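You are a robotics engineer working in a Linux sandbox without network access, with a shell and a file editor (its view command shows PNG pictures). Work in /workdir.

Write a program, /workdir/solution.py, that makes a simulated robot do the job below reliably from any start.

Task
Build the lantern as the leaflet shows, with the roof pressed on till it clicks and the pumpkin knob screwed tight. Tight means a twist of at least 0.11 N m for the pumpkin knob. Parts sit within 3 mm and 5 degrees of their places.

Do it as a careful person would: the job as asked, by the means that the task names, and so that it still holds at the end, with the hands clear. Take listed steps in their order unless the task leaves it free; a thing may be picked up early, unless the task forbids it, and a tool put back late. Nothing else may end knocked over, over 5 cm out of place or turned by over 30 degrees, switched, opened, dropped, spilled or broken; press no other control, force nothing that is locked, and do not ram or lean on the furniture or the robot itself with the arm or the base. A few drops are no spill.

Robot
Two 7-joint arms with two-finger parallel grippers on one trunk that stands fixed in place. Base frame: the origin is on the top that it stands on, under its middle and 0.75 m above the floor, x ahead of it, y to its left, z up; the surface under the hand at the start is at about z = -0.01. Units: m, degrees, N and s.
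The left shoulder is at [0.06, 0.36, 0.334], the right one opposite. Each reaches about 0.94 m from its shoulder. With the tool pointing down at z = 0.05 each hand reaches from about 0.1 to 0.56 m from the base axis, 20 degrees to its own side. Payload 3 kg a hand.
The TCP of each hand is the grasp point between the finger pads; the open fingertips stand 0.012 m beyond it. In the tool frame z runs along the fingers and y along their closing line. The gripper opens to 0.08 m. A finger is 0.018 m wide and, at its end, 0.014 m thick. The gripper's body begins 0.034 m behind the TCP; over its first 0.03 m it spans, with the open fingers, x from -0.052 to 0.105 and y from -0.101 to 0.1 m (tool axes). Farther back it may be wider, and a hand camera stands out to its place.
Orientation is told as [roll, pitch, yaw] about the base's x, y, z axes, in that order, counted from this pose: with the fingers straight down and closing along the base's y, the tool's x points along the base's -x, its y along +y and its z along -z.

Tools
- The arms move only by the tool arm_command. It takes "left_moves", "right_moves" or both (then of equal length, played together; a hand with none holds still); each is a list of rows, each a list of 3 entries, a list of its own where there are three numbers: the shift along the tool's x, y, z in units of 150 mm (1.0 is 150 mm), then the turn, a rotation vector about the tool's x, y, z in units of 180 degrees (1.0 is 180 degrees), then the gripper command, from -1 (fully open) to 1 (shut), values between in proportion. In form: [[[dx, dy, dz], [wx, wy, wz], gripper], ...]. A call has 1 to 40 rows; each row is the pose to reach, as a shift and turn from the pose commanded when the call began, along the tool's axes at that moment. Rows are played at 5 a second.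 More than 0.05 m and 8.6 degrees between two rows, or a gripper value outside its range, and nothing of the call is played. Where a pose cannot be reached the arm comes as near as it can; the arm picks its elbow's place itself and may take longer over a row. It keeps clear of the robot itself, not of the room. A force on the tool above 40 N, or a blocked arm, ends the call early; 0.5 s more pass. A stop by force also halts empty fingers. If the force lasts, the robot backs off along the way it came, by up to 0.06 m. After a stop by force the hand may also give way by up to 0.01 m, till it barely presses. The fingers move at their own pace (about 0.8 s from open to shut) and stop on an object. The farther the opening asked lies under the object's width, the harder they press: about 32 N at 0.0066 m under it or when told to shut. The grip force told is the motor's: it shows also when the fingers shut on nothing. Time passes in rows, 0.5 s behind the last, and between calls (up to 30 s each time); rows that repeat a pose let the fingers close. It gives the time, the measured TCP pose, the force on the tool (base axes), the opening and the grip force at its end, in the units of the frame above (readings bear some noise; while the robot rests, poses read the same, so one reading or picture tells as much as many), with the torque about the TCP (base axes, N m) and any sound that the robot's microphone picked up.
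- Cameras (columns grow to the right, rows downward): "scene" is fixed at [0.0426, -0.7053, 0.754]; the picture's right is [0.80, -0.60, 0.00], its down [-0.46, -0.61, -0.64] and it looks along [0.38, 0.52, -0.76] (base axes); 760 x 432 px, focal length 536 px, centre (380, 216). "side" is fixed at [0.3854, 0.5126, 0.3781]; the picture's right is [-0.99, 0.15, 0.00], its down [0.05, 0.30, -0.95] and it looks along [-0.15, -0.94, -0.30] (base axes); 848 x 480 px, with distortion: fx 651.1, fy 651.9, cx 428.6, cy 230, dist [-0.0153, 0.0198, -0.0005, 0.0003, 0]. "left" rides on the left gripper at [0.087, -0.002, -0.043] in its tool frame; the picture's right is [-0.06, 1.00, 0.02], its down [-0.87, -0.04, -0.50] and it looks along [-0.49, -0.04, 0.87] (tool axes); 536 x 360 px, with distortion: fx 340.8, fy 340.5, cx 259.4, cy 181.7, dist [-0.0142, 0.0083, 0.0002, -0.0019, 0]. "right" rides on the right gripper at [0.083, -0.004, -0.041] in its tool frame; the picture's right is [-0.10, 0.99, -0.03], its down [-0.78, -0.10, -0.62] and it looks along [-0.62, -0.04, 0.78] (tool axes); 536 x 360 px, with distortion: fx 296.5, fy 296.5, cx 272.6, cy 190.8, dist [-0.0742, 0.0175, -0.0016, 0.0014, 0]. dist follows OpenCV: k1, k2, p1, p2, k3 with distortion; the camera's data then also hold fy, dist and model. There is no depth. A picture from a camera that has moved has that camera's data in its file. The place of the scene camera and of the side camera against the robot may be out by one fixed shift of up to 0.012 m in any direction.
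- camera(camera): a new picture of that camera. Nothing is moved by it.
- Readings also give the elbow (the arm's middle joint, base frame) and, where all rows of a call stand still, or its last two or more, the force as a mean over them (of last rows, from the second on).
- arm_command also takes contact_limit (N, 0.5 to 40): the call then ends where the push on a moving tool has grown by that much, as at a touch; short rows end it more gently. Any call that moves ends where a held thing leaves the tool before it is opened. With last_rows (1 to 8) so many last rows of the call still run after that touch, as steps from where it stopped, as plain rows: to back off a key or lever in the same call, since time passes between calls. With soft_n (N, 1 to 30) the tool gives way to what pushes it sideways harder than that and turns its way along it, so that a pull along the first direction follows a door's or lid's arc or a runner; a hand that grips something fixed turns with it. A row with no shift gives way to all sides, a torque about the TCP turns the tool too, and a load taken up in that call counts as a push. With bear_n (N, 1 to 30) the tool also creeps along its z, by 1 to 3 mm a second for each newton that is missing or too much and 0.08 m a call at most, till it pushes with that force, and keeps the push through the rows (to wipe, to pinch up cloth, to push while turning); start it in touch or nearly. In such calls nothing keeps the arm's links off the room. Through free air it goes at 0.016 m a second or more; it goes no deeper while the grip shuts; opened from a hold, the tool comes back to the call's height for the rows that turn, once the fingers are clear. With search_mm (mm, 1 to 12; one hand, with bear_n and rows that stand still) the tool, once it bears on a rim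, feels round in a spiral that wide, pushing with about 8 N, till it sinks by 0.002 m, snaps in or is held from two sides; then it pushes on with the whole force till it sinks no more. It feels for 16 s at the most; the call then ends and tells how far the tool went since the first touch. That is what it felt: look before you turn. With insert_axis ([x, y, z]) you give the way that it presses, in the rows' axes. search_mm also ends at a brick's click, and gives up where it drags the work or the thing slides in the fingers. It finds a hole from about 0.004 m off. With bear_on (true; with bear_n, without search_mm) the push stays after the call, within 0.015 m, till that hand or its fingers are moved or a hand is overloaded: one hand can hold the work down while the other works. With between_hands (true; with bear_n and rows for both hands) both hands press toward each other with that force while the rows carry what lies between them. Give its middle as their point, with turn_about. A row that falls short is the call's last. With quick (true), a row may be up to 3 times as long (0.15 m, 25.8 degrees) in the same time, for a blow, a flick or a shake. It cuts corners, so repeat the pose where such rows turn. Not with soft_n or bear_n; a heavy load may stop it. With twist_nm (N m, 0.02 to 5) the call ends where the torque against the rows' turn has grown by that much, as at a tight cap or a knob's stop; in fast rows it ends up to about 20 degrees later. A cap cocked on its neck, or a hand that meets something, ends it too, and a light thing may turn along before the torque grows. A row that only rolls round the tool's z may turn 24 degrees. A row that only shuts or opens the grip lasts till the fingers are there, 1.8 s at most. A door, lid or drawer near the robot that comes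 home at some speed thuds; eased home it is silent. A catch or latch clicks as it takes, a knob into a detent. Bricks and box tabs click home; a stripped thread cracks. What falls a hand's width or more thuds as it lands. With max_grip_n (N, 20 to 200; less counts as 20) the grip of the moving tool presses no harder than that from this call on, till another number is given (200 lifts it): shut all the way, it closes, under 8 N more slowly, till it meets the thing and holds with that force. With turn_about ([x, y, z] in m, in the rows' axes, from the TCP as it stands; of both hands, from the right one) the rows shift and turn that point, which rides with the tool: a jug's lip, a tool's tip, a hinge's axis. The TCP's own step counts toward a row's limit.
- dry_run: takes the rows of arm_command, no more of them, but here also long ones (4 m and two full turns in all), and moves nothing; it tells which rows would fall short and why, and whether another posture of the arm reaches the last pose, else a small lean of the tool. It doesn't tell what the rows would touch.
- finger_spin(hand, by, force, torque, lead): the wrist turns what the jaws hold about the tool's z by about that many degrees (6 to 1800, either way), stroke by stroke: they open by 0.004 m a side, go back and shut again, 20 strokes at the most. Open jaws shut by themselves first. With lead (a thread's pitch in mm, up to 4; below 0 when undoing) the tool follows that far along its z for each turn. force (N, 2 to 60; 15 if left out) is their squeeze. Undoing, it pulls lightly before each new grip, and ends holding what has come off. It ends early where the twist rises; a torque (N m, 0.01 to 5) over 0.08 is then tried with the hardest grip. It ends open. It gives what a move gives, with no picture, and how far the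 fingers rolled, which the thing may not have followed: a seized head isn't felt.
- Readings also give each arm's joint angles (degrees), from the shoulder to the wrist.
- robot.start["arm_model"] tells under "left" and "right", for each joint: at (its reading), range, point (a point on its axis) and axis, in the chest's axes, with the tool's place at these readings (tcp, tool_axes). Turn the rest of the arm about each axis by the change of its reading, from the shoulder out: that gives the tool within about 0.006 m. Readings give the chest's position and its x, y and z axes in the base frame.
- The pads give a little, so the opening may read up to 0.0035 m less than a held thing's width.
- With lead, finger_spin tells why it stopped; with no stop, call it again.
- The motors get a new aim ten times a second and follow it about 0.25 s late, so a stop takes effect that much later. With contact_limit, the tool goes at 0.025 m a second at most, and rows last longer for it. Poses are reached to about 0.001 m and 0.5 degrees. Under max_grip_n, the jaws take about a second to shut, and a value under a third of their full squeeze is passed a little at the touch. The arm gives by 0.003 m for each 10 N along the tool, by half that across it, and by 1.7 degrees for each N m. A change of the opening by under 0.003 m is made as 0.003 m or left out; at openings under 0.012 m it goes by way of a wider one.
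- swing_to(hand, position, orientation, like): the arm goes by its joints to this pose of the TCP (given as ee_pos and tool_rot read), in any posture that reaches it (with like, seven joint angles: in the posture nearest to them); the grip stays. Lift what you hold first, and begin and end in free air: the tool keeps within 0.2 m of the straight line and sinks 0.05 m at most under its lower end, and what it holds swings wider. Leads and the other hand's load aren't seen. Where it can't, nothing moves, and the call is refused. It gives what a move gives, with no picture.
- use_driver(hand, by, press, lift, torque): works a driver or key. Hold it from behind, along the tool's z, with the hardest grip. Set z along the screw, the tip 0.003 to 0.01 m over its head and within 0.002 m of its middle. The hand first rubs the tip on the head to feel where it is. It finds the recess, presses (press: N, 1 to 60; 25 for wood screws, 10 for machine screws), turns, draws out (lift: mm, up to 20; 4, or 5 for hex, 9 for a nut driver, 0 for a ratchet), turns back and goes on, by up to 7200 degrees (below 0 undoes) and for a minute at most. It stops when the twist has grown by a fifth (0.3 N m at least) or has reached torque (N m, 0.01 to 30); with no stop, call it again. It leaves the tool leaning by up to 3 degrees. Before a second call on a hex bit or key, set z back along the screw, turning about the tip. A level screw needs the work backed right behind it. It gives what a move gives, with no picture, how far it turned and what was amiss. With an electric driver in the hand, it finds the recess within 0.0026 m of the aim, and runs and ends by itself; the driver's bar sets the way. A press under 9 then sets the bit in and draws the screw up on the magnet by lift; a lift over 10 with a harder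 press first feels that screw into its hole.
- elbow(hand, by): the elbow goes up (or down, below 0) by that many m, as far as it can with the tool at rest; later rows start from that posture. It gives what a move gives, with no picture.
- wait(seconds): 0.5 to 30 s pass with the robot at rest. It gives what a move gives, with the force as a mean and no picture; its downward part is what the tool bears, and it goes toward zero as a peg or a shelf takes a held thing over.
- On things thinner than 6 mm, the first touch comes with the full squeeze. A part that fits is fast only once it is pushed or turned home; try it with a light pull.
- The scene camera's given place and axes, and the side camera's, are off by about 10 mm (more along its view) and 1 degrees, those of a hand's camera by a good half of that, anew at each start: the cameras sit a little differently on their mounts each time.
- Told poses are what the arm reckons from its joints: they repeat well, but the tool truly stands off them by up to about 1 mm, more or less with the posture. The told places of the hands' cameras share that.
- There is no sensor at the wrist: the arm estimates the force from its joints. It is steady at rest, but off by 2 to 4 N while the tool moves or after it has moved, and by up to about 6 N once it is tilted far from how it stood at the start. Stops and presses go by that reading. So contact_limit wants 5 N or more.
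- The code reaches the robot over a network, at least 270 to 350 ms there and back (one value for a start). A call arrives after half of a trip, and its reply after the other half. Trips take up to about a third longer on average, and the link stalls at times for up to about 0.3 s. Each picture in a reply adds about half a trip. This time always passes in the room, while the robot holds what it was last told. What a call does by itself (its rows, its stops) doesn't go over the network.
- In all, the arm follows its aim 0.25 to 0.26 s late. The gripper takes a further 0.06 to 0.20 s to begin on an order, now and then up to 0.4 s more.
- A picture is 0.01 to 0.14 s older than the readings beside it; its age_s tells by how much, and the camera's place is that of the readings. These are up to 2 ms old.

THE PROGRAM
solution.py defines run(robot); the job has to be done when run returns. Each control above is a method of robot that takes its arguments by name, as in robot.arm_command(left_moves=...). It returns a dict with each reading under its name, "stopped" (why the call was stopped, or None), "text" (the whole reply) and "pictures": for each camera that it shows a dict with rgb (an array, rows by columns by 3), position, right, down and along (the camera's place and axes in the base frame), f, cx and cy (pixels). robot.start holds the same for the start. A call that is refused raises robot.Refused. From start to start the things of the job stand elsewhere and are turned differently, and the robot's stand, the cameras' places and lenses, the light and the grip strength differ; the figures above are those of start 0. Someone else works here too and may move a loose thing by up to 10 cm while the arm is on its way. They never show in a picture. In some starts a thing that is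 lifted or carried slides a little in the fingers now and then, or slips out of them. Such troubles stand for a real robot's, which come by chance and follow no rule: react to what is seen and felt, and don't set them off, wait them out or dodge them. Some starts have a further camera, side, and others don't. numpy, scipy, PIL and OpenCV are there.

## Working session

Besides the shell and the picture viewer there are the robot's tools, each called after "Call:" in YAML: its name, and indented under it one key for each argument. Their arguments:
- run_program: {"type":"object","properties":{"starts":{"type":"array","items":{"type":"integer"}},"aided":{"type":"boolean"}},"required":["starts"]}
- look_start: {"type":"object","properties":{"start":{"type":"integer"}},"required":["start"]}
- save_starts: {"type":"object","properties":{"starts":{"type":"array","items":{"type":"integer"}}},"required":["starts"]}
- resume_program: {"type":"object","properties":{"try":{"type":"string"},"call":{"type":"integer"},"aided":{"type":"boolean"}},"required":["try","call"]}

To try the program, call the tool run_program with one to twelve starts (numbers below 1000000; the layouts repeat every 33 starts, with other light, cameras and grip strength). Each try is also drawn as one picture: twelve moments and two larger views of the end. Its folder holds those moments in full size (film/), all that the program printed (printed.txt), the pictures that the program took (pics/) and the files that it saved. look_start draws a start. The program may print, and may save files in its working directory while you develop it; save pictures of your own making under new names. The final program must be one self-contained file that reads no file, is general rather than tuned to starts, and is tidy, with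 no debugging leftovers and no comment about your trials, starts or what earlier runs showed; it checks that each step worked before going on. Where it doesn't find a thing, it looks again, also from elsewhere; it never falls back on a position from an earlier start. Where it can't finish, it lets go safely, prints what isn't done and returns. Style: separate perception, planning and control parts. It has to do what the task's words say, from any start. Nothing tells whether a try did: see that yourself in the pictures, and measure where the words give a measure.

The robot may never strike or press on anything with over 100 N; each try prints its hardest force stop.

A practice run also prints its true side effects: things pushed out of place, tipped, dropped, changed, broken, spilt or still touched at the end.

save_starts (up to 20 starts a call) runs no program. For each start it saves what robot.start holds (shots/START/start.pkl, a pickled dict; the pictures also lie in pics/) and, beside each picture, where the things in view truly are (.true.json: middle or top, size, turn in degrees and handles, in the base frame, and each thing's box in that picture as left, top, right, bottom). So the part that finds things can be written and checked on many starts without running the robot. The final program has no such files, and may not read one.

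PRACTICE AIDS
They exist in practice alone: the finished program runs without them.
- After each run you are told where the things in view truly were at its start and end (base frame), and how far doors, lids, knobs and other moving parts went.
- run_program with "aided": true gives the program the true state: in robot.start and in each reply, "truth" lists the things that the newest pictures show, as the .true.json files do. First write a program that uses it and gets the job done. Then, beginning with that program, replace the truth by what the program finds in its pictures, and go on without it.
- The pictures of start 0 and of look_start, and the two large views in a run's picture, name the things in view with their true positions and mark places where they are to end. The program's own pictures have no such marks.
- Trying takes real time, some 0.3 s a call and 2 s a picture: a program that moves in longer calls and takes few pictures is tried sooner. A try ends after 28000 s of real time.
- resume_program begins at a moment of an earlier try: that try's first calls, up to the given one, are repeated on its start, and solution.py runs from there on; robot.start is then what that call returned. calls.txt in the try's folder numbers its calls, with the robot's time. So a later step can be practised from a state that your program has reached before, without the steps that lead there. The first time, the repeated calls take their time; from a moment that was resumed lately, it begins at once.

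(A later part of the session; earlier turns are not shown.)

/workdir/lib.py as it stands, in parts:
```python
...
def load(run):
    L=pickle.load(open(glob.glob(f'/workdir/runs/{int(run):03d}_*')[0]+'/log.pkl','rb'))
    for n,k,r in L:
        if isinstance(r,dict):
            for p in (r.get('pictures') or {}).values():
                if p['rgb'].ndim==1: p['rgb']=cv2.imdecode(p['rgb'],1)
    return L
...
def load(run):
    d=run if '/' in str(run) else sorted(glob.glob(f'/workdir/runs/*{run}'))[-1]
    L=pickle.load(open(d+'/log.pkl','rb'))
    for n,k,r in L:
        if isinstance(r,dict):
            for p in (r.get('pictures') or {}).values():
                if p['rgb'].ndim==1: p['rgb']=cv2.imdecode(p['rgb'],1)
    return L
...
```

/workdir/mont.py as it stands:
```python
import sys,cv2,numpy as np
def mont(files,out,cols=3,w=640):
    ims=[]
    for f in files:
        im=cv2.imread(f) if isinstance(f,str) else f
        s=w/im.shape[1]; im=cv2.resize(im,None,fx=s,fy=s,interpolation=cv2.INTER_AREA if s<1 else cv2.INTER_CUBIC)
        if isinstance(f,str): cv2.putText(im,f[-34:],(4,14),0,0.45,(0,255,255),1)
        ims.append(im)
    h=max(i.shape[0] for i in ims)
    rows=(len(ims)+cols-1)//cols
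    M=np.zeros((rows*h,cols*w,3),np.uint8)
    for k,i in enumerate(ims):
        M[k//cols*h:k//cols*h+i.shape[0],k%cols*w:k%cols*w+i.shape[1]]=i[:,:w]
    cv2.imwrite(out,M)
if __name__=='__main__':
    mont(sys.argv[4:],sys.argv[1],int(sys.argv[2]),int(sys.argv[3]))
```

View /workdir/v/a.png

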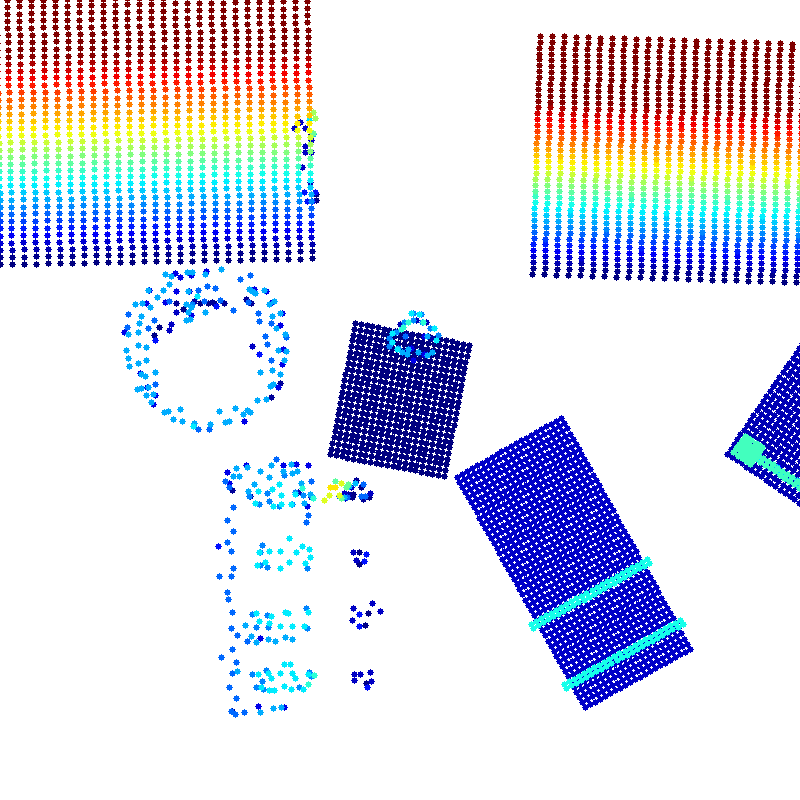

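Call:
resume_program:
  try: "026_start21"
  call: 185
  aided: true

```text
start 21: the program ran to its end; ended at 666 s after 197 calls; force stops 0; side effects: spider knob was pushed out of place; picture: runs/034_start21/film.png
truly, at the start (base frame, m): lantern frame middle [0.4, -0.092, 0.043], turned -34.0 degrees; battery candle middle [0.201, -0.065, 0.032], turned -17.0 degrees; orange pane middle [0.25, 0.057, 0.041], turned 119.0 degrees; green pane middle [0.29, 0.079, 0.041], turned -61.0 degrees; purple pane middle [0.371, 0.124, 0.041], turned -61.0 degrees; yellow pane middle [0.334, 0.103, 0.041], turned 119.0 degrees; lantern roof middle [0.346, -0.308, 0.028], turned -38.0 degrees; pumpkin knob middle [0.173, -0.215, 0.011], turned -123.0 degrees; lantern leaflet middle [0.596, -0.094, 0.129], turned -92.0 degrees; skeleton leaflet middle [0.491, -0.634, 0.129], turned -119.0 degrees; skeleton arm middle [0.277, -0.468, 0.092], turned -89.0 degrees; thumb knob middle [0.463, 0.198, 0.016], turned 100.0 degrees; skeleton arm middle [0.233, -0.469, 0.092], turned -89.0 degrees; limb holder middle [0.233, -0.473, 0.032], turned -89.0 degrees; spider leaflet middle [0.617, 0.484, 0.129], turned -89.0 degrees
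truly, at the end (base frame, m): lantern frame middle [0.4, -0.092, 0.043], turned -34.0 degrees; battery candle middle [0.4, -0.092, 0.046], turned 25.0 degrees; orange pane middle [0.25, 0.057, 0.041], turned 119.0 degrees; green pane middle [0.29, 0.079, 0.041], turned -61.0 degrees; purple pane middle [0.426, -0.052, 0.049], turned -34.0 degrees; yellow pane middle [0.36, -0.065, 0.049], turned 56.0 degrees; lantern roof middle [0.346, -0.308, 0.028], turned -38.0 degrees; pumpkin knob middle [0.173, -0.215, 0.011], turned -123.0 degrees; lantern leaflet middle [0.596, -0.094, 0.129], turned -92.0 degrees; pane holder middle [0.312, 0.091, 0.006], turned -61.0 degrees; thumb knob middle [0.492, 0.21, 0.016], turned 46.0 degrees; green spider leg middle [0.361, 0.267, 0.029], turned -89.0 degrees; green spider leg middle [0.319, 0.266, 0.029], turned -89.0 degrees; green spider leg middle [0.28, 0.266, 0.029], turned -84.0 degrees; green spider leg middle [0.233, 0.265, 0.029], turned -92.0 degrees; spider leaflet middle [0.617, 0.484, 0.129], turned -89.0 degrees
```

Call:
resume_program:
  try: "026_start19"
  call: 308
  aided: true

```text
start 19: the program ran to its end; ended at 805 s after 139 calls; force stops 0; side effects: none; picture: runs/035_start19/film.png
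truly, at the start (base frame, m): lantern frame middle [0.231, -0.222, 0.036], turned -97.0 degrees; battery candle middle [0.423, -0.181, 0.026], turned -11.0 degrees; orange pane middle [0.403, -0.408, 0.035], turned 90.0 degrees; green pane middle [0.311, -0.408, 0.035], turned -90.0 degrees; purple pane middle [0.265, -0.408, 0.035], turned -90.0 degrees; yellow pane middle [0.361, -0.408, 0.035], turned 90.0 degrees; lantern roof middle [0.322, 0.003, 0.021], turned -97.0 degrees; pumpkin knob middle [0.193, -0.483, 0.005], turned -41.0 degrees; lantern leaflet middle [0.585, -0.198, 0.123], turned -96.0 degrees; skeleton arm middle [0.242, -0.575, 0.086], turned -92.0 degrees; skeleton arm middle [0.198, -0.574, 0.086], turned -92.0 degrees; thumb knob middle [0.448, 0.065, 0.01], turned 120.0 degrees; pane holder middle [0.336, -0.408, -0.001], turned -90.0 degrees; skeleton leaflet middle [0.446, -0.767, 0.123], turned -73.0 degrees; limb holder middle [0.198, -0.578, 0.025], turned -92.0 degrees; skeleton leg middle [0.122, -0.552, 0.035], turned -92.0 degrees
truly, at the end (base frame, m): lantern frame middle [0.231, -0.222, 0.036], turned -97.0 degrees; battery candle middle [0.231, -0.223, 0.04], turned -77.0 degrees; orange pane middle [0.183, -0.216, 0.043], turned -97.0 degrees; green pane middle [0.226, -0.269, 0.043], turned 173.0 degrees; purple pane middle [0.279, -0.228, 0.043], turned -96.0 degrees; yellow pane middle [0.237, -0.174, 0.043], turned -7.0 degrees; lantern roof middle [0.322, 0.003, 0.021], turned -97.0 degrees; pumpkin knob middle [0.193, -0.483, 0.005], turned -41.0 degrees; pane holder middle [0.336, -0.408, -0.001], turned -90.0 degrees; lantern leaflet middle [0.585, -0.198, 0.123], turned -96.0 degrees; skeleton arm middle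 [0.242, -0.575, 0.086], turned -92.0 degrees; green spider leg middle [0.235, 0.159, 0.023], turned -92.0 degrees; green spider leg middle [0.277, 0.158, 0.023], turned -92.0 degrees; skeleton arm middle [0.198, -0.574, 0.086], turned -92.0 degrees; green spider leg middle [0.319, 0.156, 0.023], turned -92.0 degrees; thumb knob middle [0.448, 0.065, 0.01], turned 120.0 degrees
```

```bash
cd /workdir && cat dg; for d in runs/034_start21 runs/035_start19; do grep -v "swing_to\|camera\|update\|misfit\|arm_command\|dry_run" $d/printed.txt | cut -c1-210 | head -40; done
```

```text
#!/usr/bin/env python3
"""dg [RUN] : digest of all starts of a run"""
import glob,sys,re
run=sys.argv[1] if len(sys.argv)>1 else sorted(glob.glob('/workdir/runs/*'))[-1].split('/')[-1][:3]
for d in sorted(glob.glob(f'/workdir/runs/{int(run):03d}_*'),key=lambda d:int(re.findall(r'\d+',d)[1])):
    t=open(d+'/printed.txt').read(); out=[]; last=None; n='0'
    for l in t.splitlines():
        if m:=re.match(r'  #(\d+)',l): n=m[1]
        if m:=re.match(r'STEP (\w+).* at (\d+)',l):
            if m[1]!=last: out.append(f'[{m[1]}@{m[2]}]'); last=m[1]
        elif 'REFUSED' in l: out+=[f'ref@{n}']*(not out or not out[-1].startswith('ref@'))
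        elif l.startswith('  #') and (m:=re.search(r"'stopped': '[^:]*: (.{0,28})",l)): out.append(f'<{m[1]}@{n}>')
        elif l.startswith('  #') and (m:=re.search(r"'heard': (.{0,28})",l)): out.append(f'~{m[1]}@{n}')
        elif l.startswith('CRASH'): out.append('\n'+'\n'.join(x for x in t[t.index('CRASH'):].strip().splitlines()[-7:] if '^^' not in x)); break
        elif l.strip() and not l.startswith((' ','stroke')): out.append(l.replace('Setback: ','!')[:110]+'@'+n)
    print(d.split('_')[-1],' '.join(out))
026_start21
STEP purple pane at 5 cpu 0
  find purple pane [0.84 0.75 0.48 0.42]
STEP purple pane at 12 cpu 1
  PLAN purple pane [None, None]
Setback: neither hand has room to get the purple pane to its seat
STEP purple pane at 12 cpu 21
  PLAN purple pane [None, None]
Setback: neither hand has room to get the purple pane to its seat
STEP purple pane at 12 cpu 40
  PLAN purple pane [None, None]
Setback: neither hand has room to get the purple pane to its seat
STEP purple pane at 72 cpu 71
  PLAN purple pane [('right', 'purple', 4.5, 77, [0.0, -11.0, 38.0], [0.0, 1.0, -0.0], [58, 49, 0, -95, 0, 144, -111]), None]
STEP purple pane at 88 cpu 81
  PLAN handover [('right', 'purple', 0.8, 77, [-0.0, -11.0, 38.0], [0.0, 1.0, -0.0], [60, 11, -14, -141, -40, 195, 61]), ('left', 'purple', 0.8, 3, [-32.0, 0.0, 12.0], [0.9, 0.0, 0.5], [-15, -7, 2, -144, -49, 1
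Setback: a swing fell short: stopped (right hand): the held thing left the tool; the commanded pose is now the measured one
STEP purple pane at 91 cpu 83
SLIP purple pane [298. 180. 203.]
  truth [{'name': 'purple pane', 'centre': [0.259, 0.187, -0.002], 'size': [0.089, 0.003, 0.077], 'yaw': -120.0, 'tilt': 90, 'foot_top_z': [-0.003, 0.0]}]
Setback: the purple pane slipped out of the fingers
STEP purple pane at 94 cpu 83
  find purple pane [0.9  0.88 0.   0.  ]
STEP purple pane at 100 cpu 84
  PLAN purple pane [('right', 'purple', 4.6, 77, [16.0, -11.0, 38.0], [0.0, 1.0, -0.0], [70, 37, 0, -121, 0, 157, 10]), None]
STEP purple pane at 111 cpu 96
  PLAN handover [('right', 'purple', 0.9, 77, [16.0, -11.0, 38.0], [0.0, 1.0, -0.0], [87, -21, -18, -151, 24, 173, 33]), ('left', 'purple', 0.9, 3, [-32.0, 0.0, 12.0], [0.7, 0.0, 0.7], [-38, -35, 20, -149, -37,
STEP purple pane at 127 cpu 98
  PLAN handover [('left', 'purple', 1.6, 3, [-32.0, -0.0, 12.0], [0.7, -0.0, 0.7], [41, 71, -79, -144, 15, 181, 47]), ('right', 'purple', 1.6, 3, [-15.0, 0.0, 65.0], [0.0, 0.0, -1.0], [12, -6, -3, -153, 78, 107
STEP purple pane at 148 cpu 100
  depth purple pane [[-0.21, -0.36, 3.79], [-0.12, -0.24, 3.85], [-0.16, -0.3, 3.82], [-0.17, -0.3, 3.82]]
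  seated purple pane [[0.13, 0.13, 0.19], [0.22, 0.27, 0.16], [0.18, 0.2, 0.18], [0.17, 0.2, 0.17]]
['candle', 'yellow pane', 'purple pane']
                                                                                                                                                                                                                  
026_start19
STEP orange pane at 4 cpu 0
  find orange pane [0.27 0.25 0.19 0.03]
  find orange pane [0.86 0.76 0.71 0.55]
STEP orange pane at 19 cpu 5
  PLAN shove [('left', 'orange', 1.3, 0, [-2.0, -21.0, 11.0], [0.1, 0.9, -0.3], [-72, 45, 9, -103, 7, 149, 93])]
STEP orange pane at 41 cpu 28
  find orange pane [0.89 0.82 0.54 0.49]
STEP orange pane at 50 cpu 30
  PLAN shove [('left', 'orange', 0.5, 0, [-18.0, 21.0, 27.0], [0.3, -0.9, 0.2], [-44, 44, -17, -110, -20, 155, 97])]
STEP orange pane at 70 cpu 51
  find orange pane [0.95 0.82 0.45 0.44]
STEP orange pane at 79 cpu 53
  PLAN orange pane [('left', 'orange', 4.5, 77, [-30.0, 11.0, 38.0], [0.0, -1.0, -0.0], [-57, 40, 0, -115, 0, 155, 46]), None]
STEP orange pane at 90 cpu 61
  PLAN handover [('left', 'orange', 0.9, 77, [-30.0, 11.0, 38.0], [0.0, -1.0, -0.0], [-69, -10, 10, -141, -25, 171, -32]), ('right', 'orange', 0.9, 3, [15.0, 0.0, 65.0], [-0.5, 0.0, -0.9], [20, -20, -7, -138, 4
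STEP orange pane at 106 cpu 63
  depth orange pane [[-0.12, 0.12, 3.9], [0.04, 0.1, 3.91], [-0.04, 0.11, 3.91], [-0.04, 0.11, 3.9]]
  seated orange pane [[0.07, -0.08, 0.74], [-0.02, -0.07, 0.26], [0.03, -0.08, 0.51], [0.03, -0.08, 0.5]]
['candle', 'yellow pane', 'purple pane', 'green pane', 'orange pane']
                                                                                                                                                                                                                  
```

```bash
cd /workdir && awk '/STEP purple pane at 72/,/STEP purple pane at 127/' runs/034_start21/printed.txt | grep -v "camera" | cut -c1-180; python3 - <<'EOF'
from lib import *
L=load('/workdir/runs/026_start21')
for k,(n,kw,r) in enumerate(L[:200]):
    if n=='camera' and k>150:
        for t in r['truth']:
            if t['name']=='thumb knob': print(k,t['centre'],t['yaw'])
EOF
```

```text
STEP purple pane at 72 cpu 71
  PLAN purple pane [('right', 'purple', 4.5, 77, [0.0, -11.0, 38.0], [0.0, 1.0, -0.0], [58, 49, 0, -95, 0, 144, -111]), None]
  #73 arm_command right 440.2 [0.054, -0.6783, 0.3963] [2.2, 28.8, -87.4] q [-88 -23  -3 131   0 101  -2]  F [2.2, 0.7, 0.2] -0.04 g 0.08 0.1 
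  #74 swing_to left 442.5 [0.3636, 0.1309, 0.4598] [-1.0, 11.9, -37.3] q [ 36 -24   1 123   1  93  -1] dq 1 F [-0.4, 0.2, 0.9] -0.26 g 0.0508 0.1 
  #75 swing_to left 444.7 [0.4912, 0.3607, 0.5388] [0.0, -4.9, -0.1] q [  0 -25   0 115   0  85   0] dq 0 F [-1.0, -1.6, -0.5] -0.04 g 0.0508 0.1 
  #76 swing_to right 447.1 [0.2039, -0.5253, 0.4116] [26.5, 8.7, -38.6] q [-60 -52  -6 150  16 101 -22] dq 1 F [0.9, 0.4, 2.0] 0.15 g 0.08 0.0 
  #77 swing_to right 449.5 [0.3929, -0.4415, 0.3551] [10.4, 14.3, 6.2] q [-14 -26  -2 140   4  84 -21] dq 1 F [1.1, 1.2, -0.8] 0.08 g 0.08 0.0 
  #78 swing_to right 452.5 [0.4557, -0.126, 0.2545] [-0.4, 17.4, 60.0] q [ 24  -1   9 130  -9  67 -22] dq 6 F [0.1, -0.4, 1.2] 0.15 g 0.08 0.0 
  #79 swing_to right 455.6 [0.4203, 0.2068, 0.0938] [0.3, 0.0, 169.1] q [  59   39   -2   98    1   43 -112] dq 1 F [1.4, 0.5, 0.9] -0.02 g 0.08 0.0 
  update holder=31/46~12 *purple=121/134~8
  #82 dry_run right {}
  #83 arm_command right 462.0 [0.4204, 0.2072, 0.0386] [0.2, 0.0, 169.0] q [  58   45   -1   97    1   38 -112]  F [0.3, 1.5, 1.2] 0.06 g 0.08 0.1 
  update holder=15/27~11 *purple=134/169~2
  #86 arm_command right 466.5 [0.4202, 0.2075, 0.009] [0.1, 0.0, 169.0] q [  58   49    0   95    0   36 -112]  F [-0.4, 1.9, 2.2] 0.05 g 0.0798 0.1 
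  #87 arm_command right 468.4 [0.4201, 0.2075, 0.009] [0.1, 0.0, 169.0] q [  58   49    0   95    0   36 -112]  F [-0.2, 2.0, 1.4] 0.07 g 0.076 41.7 
  #88 arm_command right 471.7 [0.4205, 0.2074, 0.0941] [0.1, 0.0, 169.0] q [  58   39   -1   98    1   43 -112]  F [-0.4, 0.4, 0.7] -0.11 g 0.076 42.1 
STEP purple pane at 88 cpu 81
  PLAN handover [('right', 'purple', 0.8, 77, [-0.0, -11.0, 38.0], [0.0, 1.0, -0.0], [60, 11, -14, -141, -40, 195, 61]), ('left', 'purple', 0.8, 3, [-32.0, 0.0, 12.0], [0.9, 0.0, 0
  #89 arm_command right 474.7 [0.421, 0.2079, 0.1646] [0.1, 0.0, 169.0] q [  59   32   -2   98    1   50 -112]  F [-0.3, 1.9, 0.4] -0.17 g 0.076 42.0 
  # swing_to REFUSED it found no way there; nothing moved
  #91 swing_to right 478.2 [0.3349, 0.1893, 0.2147] [-2.5, -18.1, 109.5] q [ 43  15  19 123  14  30 -59] dq 32 F [3.6, 0.5, -1.6] 0.12 g 0.0316 0.1 {'stopped': 'stopped (right hand
Setback: a swing fell short: stopped (right hand): the held thing left the tool; the commanded pose is now the measured one
STEP purple pane at 91 cpu 83
SLIP purple pane [298. 180. 203.]
  truth [{'name': 'purple pane', 'centre': [0.259, 0.187, -0.002], 'size': [0.089, 0.003, 0.077], 'yaw': -120.0, 'tilt': 90, 'foot_top_z': [-0.003, 0.0]}]
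  #94 arm_command right 482.9 [0.3355, 0.1903, 0.2141] [-2.5, -18.1, 110.0] q [ 44  15  18 122  14  30 -60]  F [2.5, 0.7, -0.6] -0.06 g 0.08 0.1 
Setback: the purple pane slipped out of the fingers
STEP purple pane at 94 cpu 83
  #95 swing_to right 485.0 [0.3125, 0.1631, 0.3241] [1.0, 17.6, 165.2] q [ 68   6   1 114 -20  61 -86] dq 3 F [-0.7, 1.6, 1.6] -0.15 g 0.08 0.1 
  #98 swing_to right 490.9 [0.2149, 0.1237, 0.3066] [-0.5, 0.3, 44.6] q [ 67  -5   6 128   0  57  28] dq 6 F [-0.2, 2.5, -0.5] -0.13 g 0.08 0.0 
  find purple pane [0.9  0.88 0.   0.  ]
STEP purple pane at 100 cpu 84
  PLAN purple pane [('right', 'purple', 4.6, 77, [16.0, -11.0, 38.0], [0.0, 1.0, -0.0], [70, 37, 0, -121, 0, 157, 10]), None]
  #101 arm_command right 506.2 [0.2149, 0.1237, 0.3066] [-0.5, 0.3, 44.7] q [ 67  -5   6 128   0  57  28]  F [0.1, 2.5, -0.3] -0.14 g 0.08 0.1 
  #102 swing_to right 508.1 [0.2502, 0.174, 0.0938] [-0.1, 0.1, 60.2] q [ 69  25   1 124  -1  32  11] dq 1 F [0.5, 1.8, 1.0] 0.08 g 0.08 0.0 
  update holder=62/80~6 green=54/54~0 orange=38/72~27 *purple=114/125~8
  #105 dry_run right {}
  #106 arm_command right 513.9 [0.2505, 0.1743, 0.0386] [-0.1, 0.0, 60.2] q [ 69  32   1 122  -2  26  12]  F [-1.0, 2.2, -0.1] 0.06 g 0.08 0.0 
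  update holder=28/65~3 green=40/44~0 orange=71/72~0 *purple=144/150~3
  #109 arm_command right 518.3 [0.2507, 0.1738, 0.0093] [-0.1, 0.0, 60.2] q [ 70  37   0 121   0  23  10]  F [1.2, 1.6, 1.6] -0.03 g 0.08 0.2 
  #110 arm_command right 520.3 [0.2505, 0.1739, 0.0092] [-0.1, 0.0, 60.2] q [ 70  37   0 121   0  23  10]  F [1.1, 1.6, 1.8] -0.01 g 0.076 42.1 
  #111 arm_command right 523.5 [0.2508, 0.1734, 0.0937] [-0.1, 0.0, 60.2] q [ 70  25   1 124  -1  31  10]  F [-0.3, 0.6, -1.7] -0.13 g 0.076 41.2 
STEP purple pane at 111 cpu 96
  PLAN handover [('right', 'purple', 0.9, 77, [16.0, -11.0, 38.0], [0.0, 1.0, -0.0], [87, -21, -18, -151, 24, 173, 33]), ('left', 'purple', 0.9, 3, [-32.0, 0.0, 12.0], [0.7, 0.0, 0
  #112 arm_command right 526.3 [0.2505, 0.1739, 0.1336] [-0.1, 0.0, 60.2] q [ 69  20   1 124  -1  36  11]  F [0.6, 3.2, -0.2] -0.22 g 0.076 41.7 
  #113 swing_to right 528.8 [0.2635, 0.1106, 0.3638] [41.5, -13.9, 6.2] q [ 86 -21 -16 151  27   7  31] dq 3 F [1.1, 2.0, -0.5] -0.18 g 0.076 42.0 
  update holder=50/51~1 green=17/21~0 *purple=72/80~4
  #116 arm_command left 532.3 [0.4912, 0.3599, 0.539] [0.1, -4.9, -0.2] q [  0 -25   0 115   0  85   0]  F [-0.2, -1.7, -0.5] -0.07 g 0.0258 0.0 
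  #117 swing_to left 534.4 [0.3476, 0.1927, 0.4374] [-49.6, 16.1, -27.4] q [ 35 -31 -25 137  33  96  -8] dq 1 F [0.2, -0.3, -2.3] -0.09 g 0.0258 0.1 
  update frame=110/114~1 holder=61/65~1 green=27/42~4 orange=29/30~0 roof=40/40~0 candle=21/22~1 yellow=26/26~0 *purple=48/69~1
  #120 dry_run left {}
  #121 arm_command left 540.2 [0.3196, 0.1608, 0.4033] [-48.9, 16.4, -27.2] q [ 36 -33 -21 145  35  89  -7]  F [0.0, 0.1, -1.5] 0.03 g 0.0258 0.0 
  update frame=112/114~0 holder=64/69~2 green=37/44~1 orange=16/45~16 roof=20/24~4 candle=21/22~1 yellow=30/30~0 *purple=55/85~11
  #124 arm_command left 544.8 [0.3039, 0.1427, 0.3848] [-48.9, 16.4, -27.2] q [ 37 -34 -18 149  38  85  -7]  F [-0.5, 0.3, -1.9] -0.09 g 0.0258 0.0 
  #125 arm_command left 546.4 [0.3039, 0.1427, 0.3849] [-49.0, 16.3, -27.2] q [ 37 -34 -18 149  38  85  -7]  F [-0.5, 0.3, -1.8] -0.09 g 0.0029 42.0 
  #126 arm_command right 547.9 [0.2635, 0.1109, 0.3636] [41.0, -14.2, 6.4] q [ 85 -21 -16 151  26   7  32]  F [0.3, 1.8, 0.1] -0.29 g 0.08 0.0 
  #127 arm_command right 551.1 [0.2543, 0.0537, 0.4263] [41.0, -14.2, 6.4] q [ 72 -37  -8 155  18  21  38]  F [1.7, 1.5, -0.8] 0.16 g 0.08 0.1 
STEP purple pane at 127 cpu 98
151 [0.463, 0.198, 0.016] 100.0
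152 [0.463, 0.198, 0.016] 100.0
155 [0.463, 0.198, 0.016] 100.0
156 [0.463, 0.198, 0.016] 100.0
159 [0.463, 0.198, 0.016] 100.0
160 [0.463, 0.198, 0.016] 100.0
165 [0.463, 0.198, 0.016] 100.0
166 [0.463, 0.198, 0.016] 100.0
171 [0.463, 0.198, 0.016] 100.0
175 [0.463, 0.198, 0.016] 100.0
184 [0.492, 0.21, 0.016] 46.0
185 [0.492, 0.21, 0.016] 46.0
190 [0.492, 0.21, 0.016] 46.0
193 [0.492, 0.21, 0.016] 46.0
196 [0.492, 0.21, 0.016] 46.0
```

```bash
cd /workdir && ./mk exp/dev.py && cp -r src old/src_036
```

```text
(no output)
```

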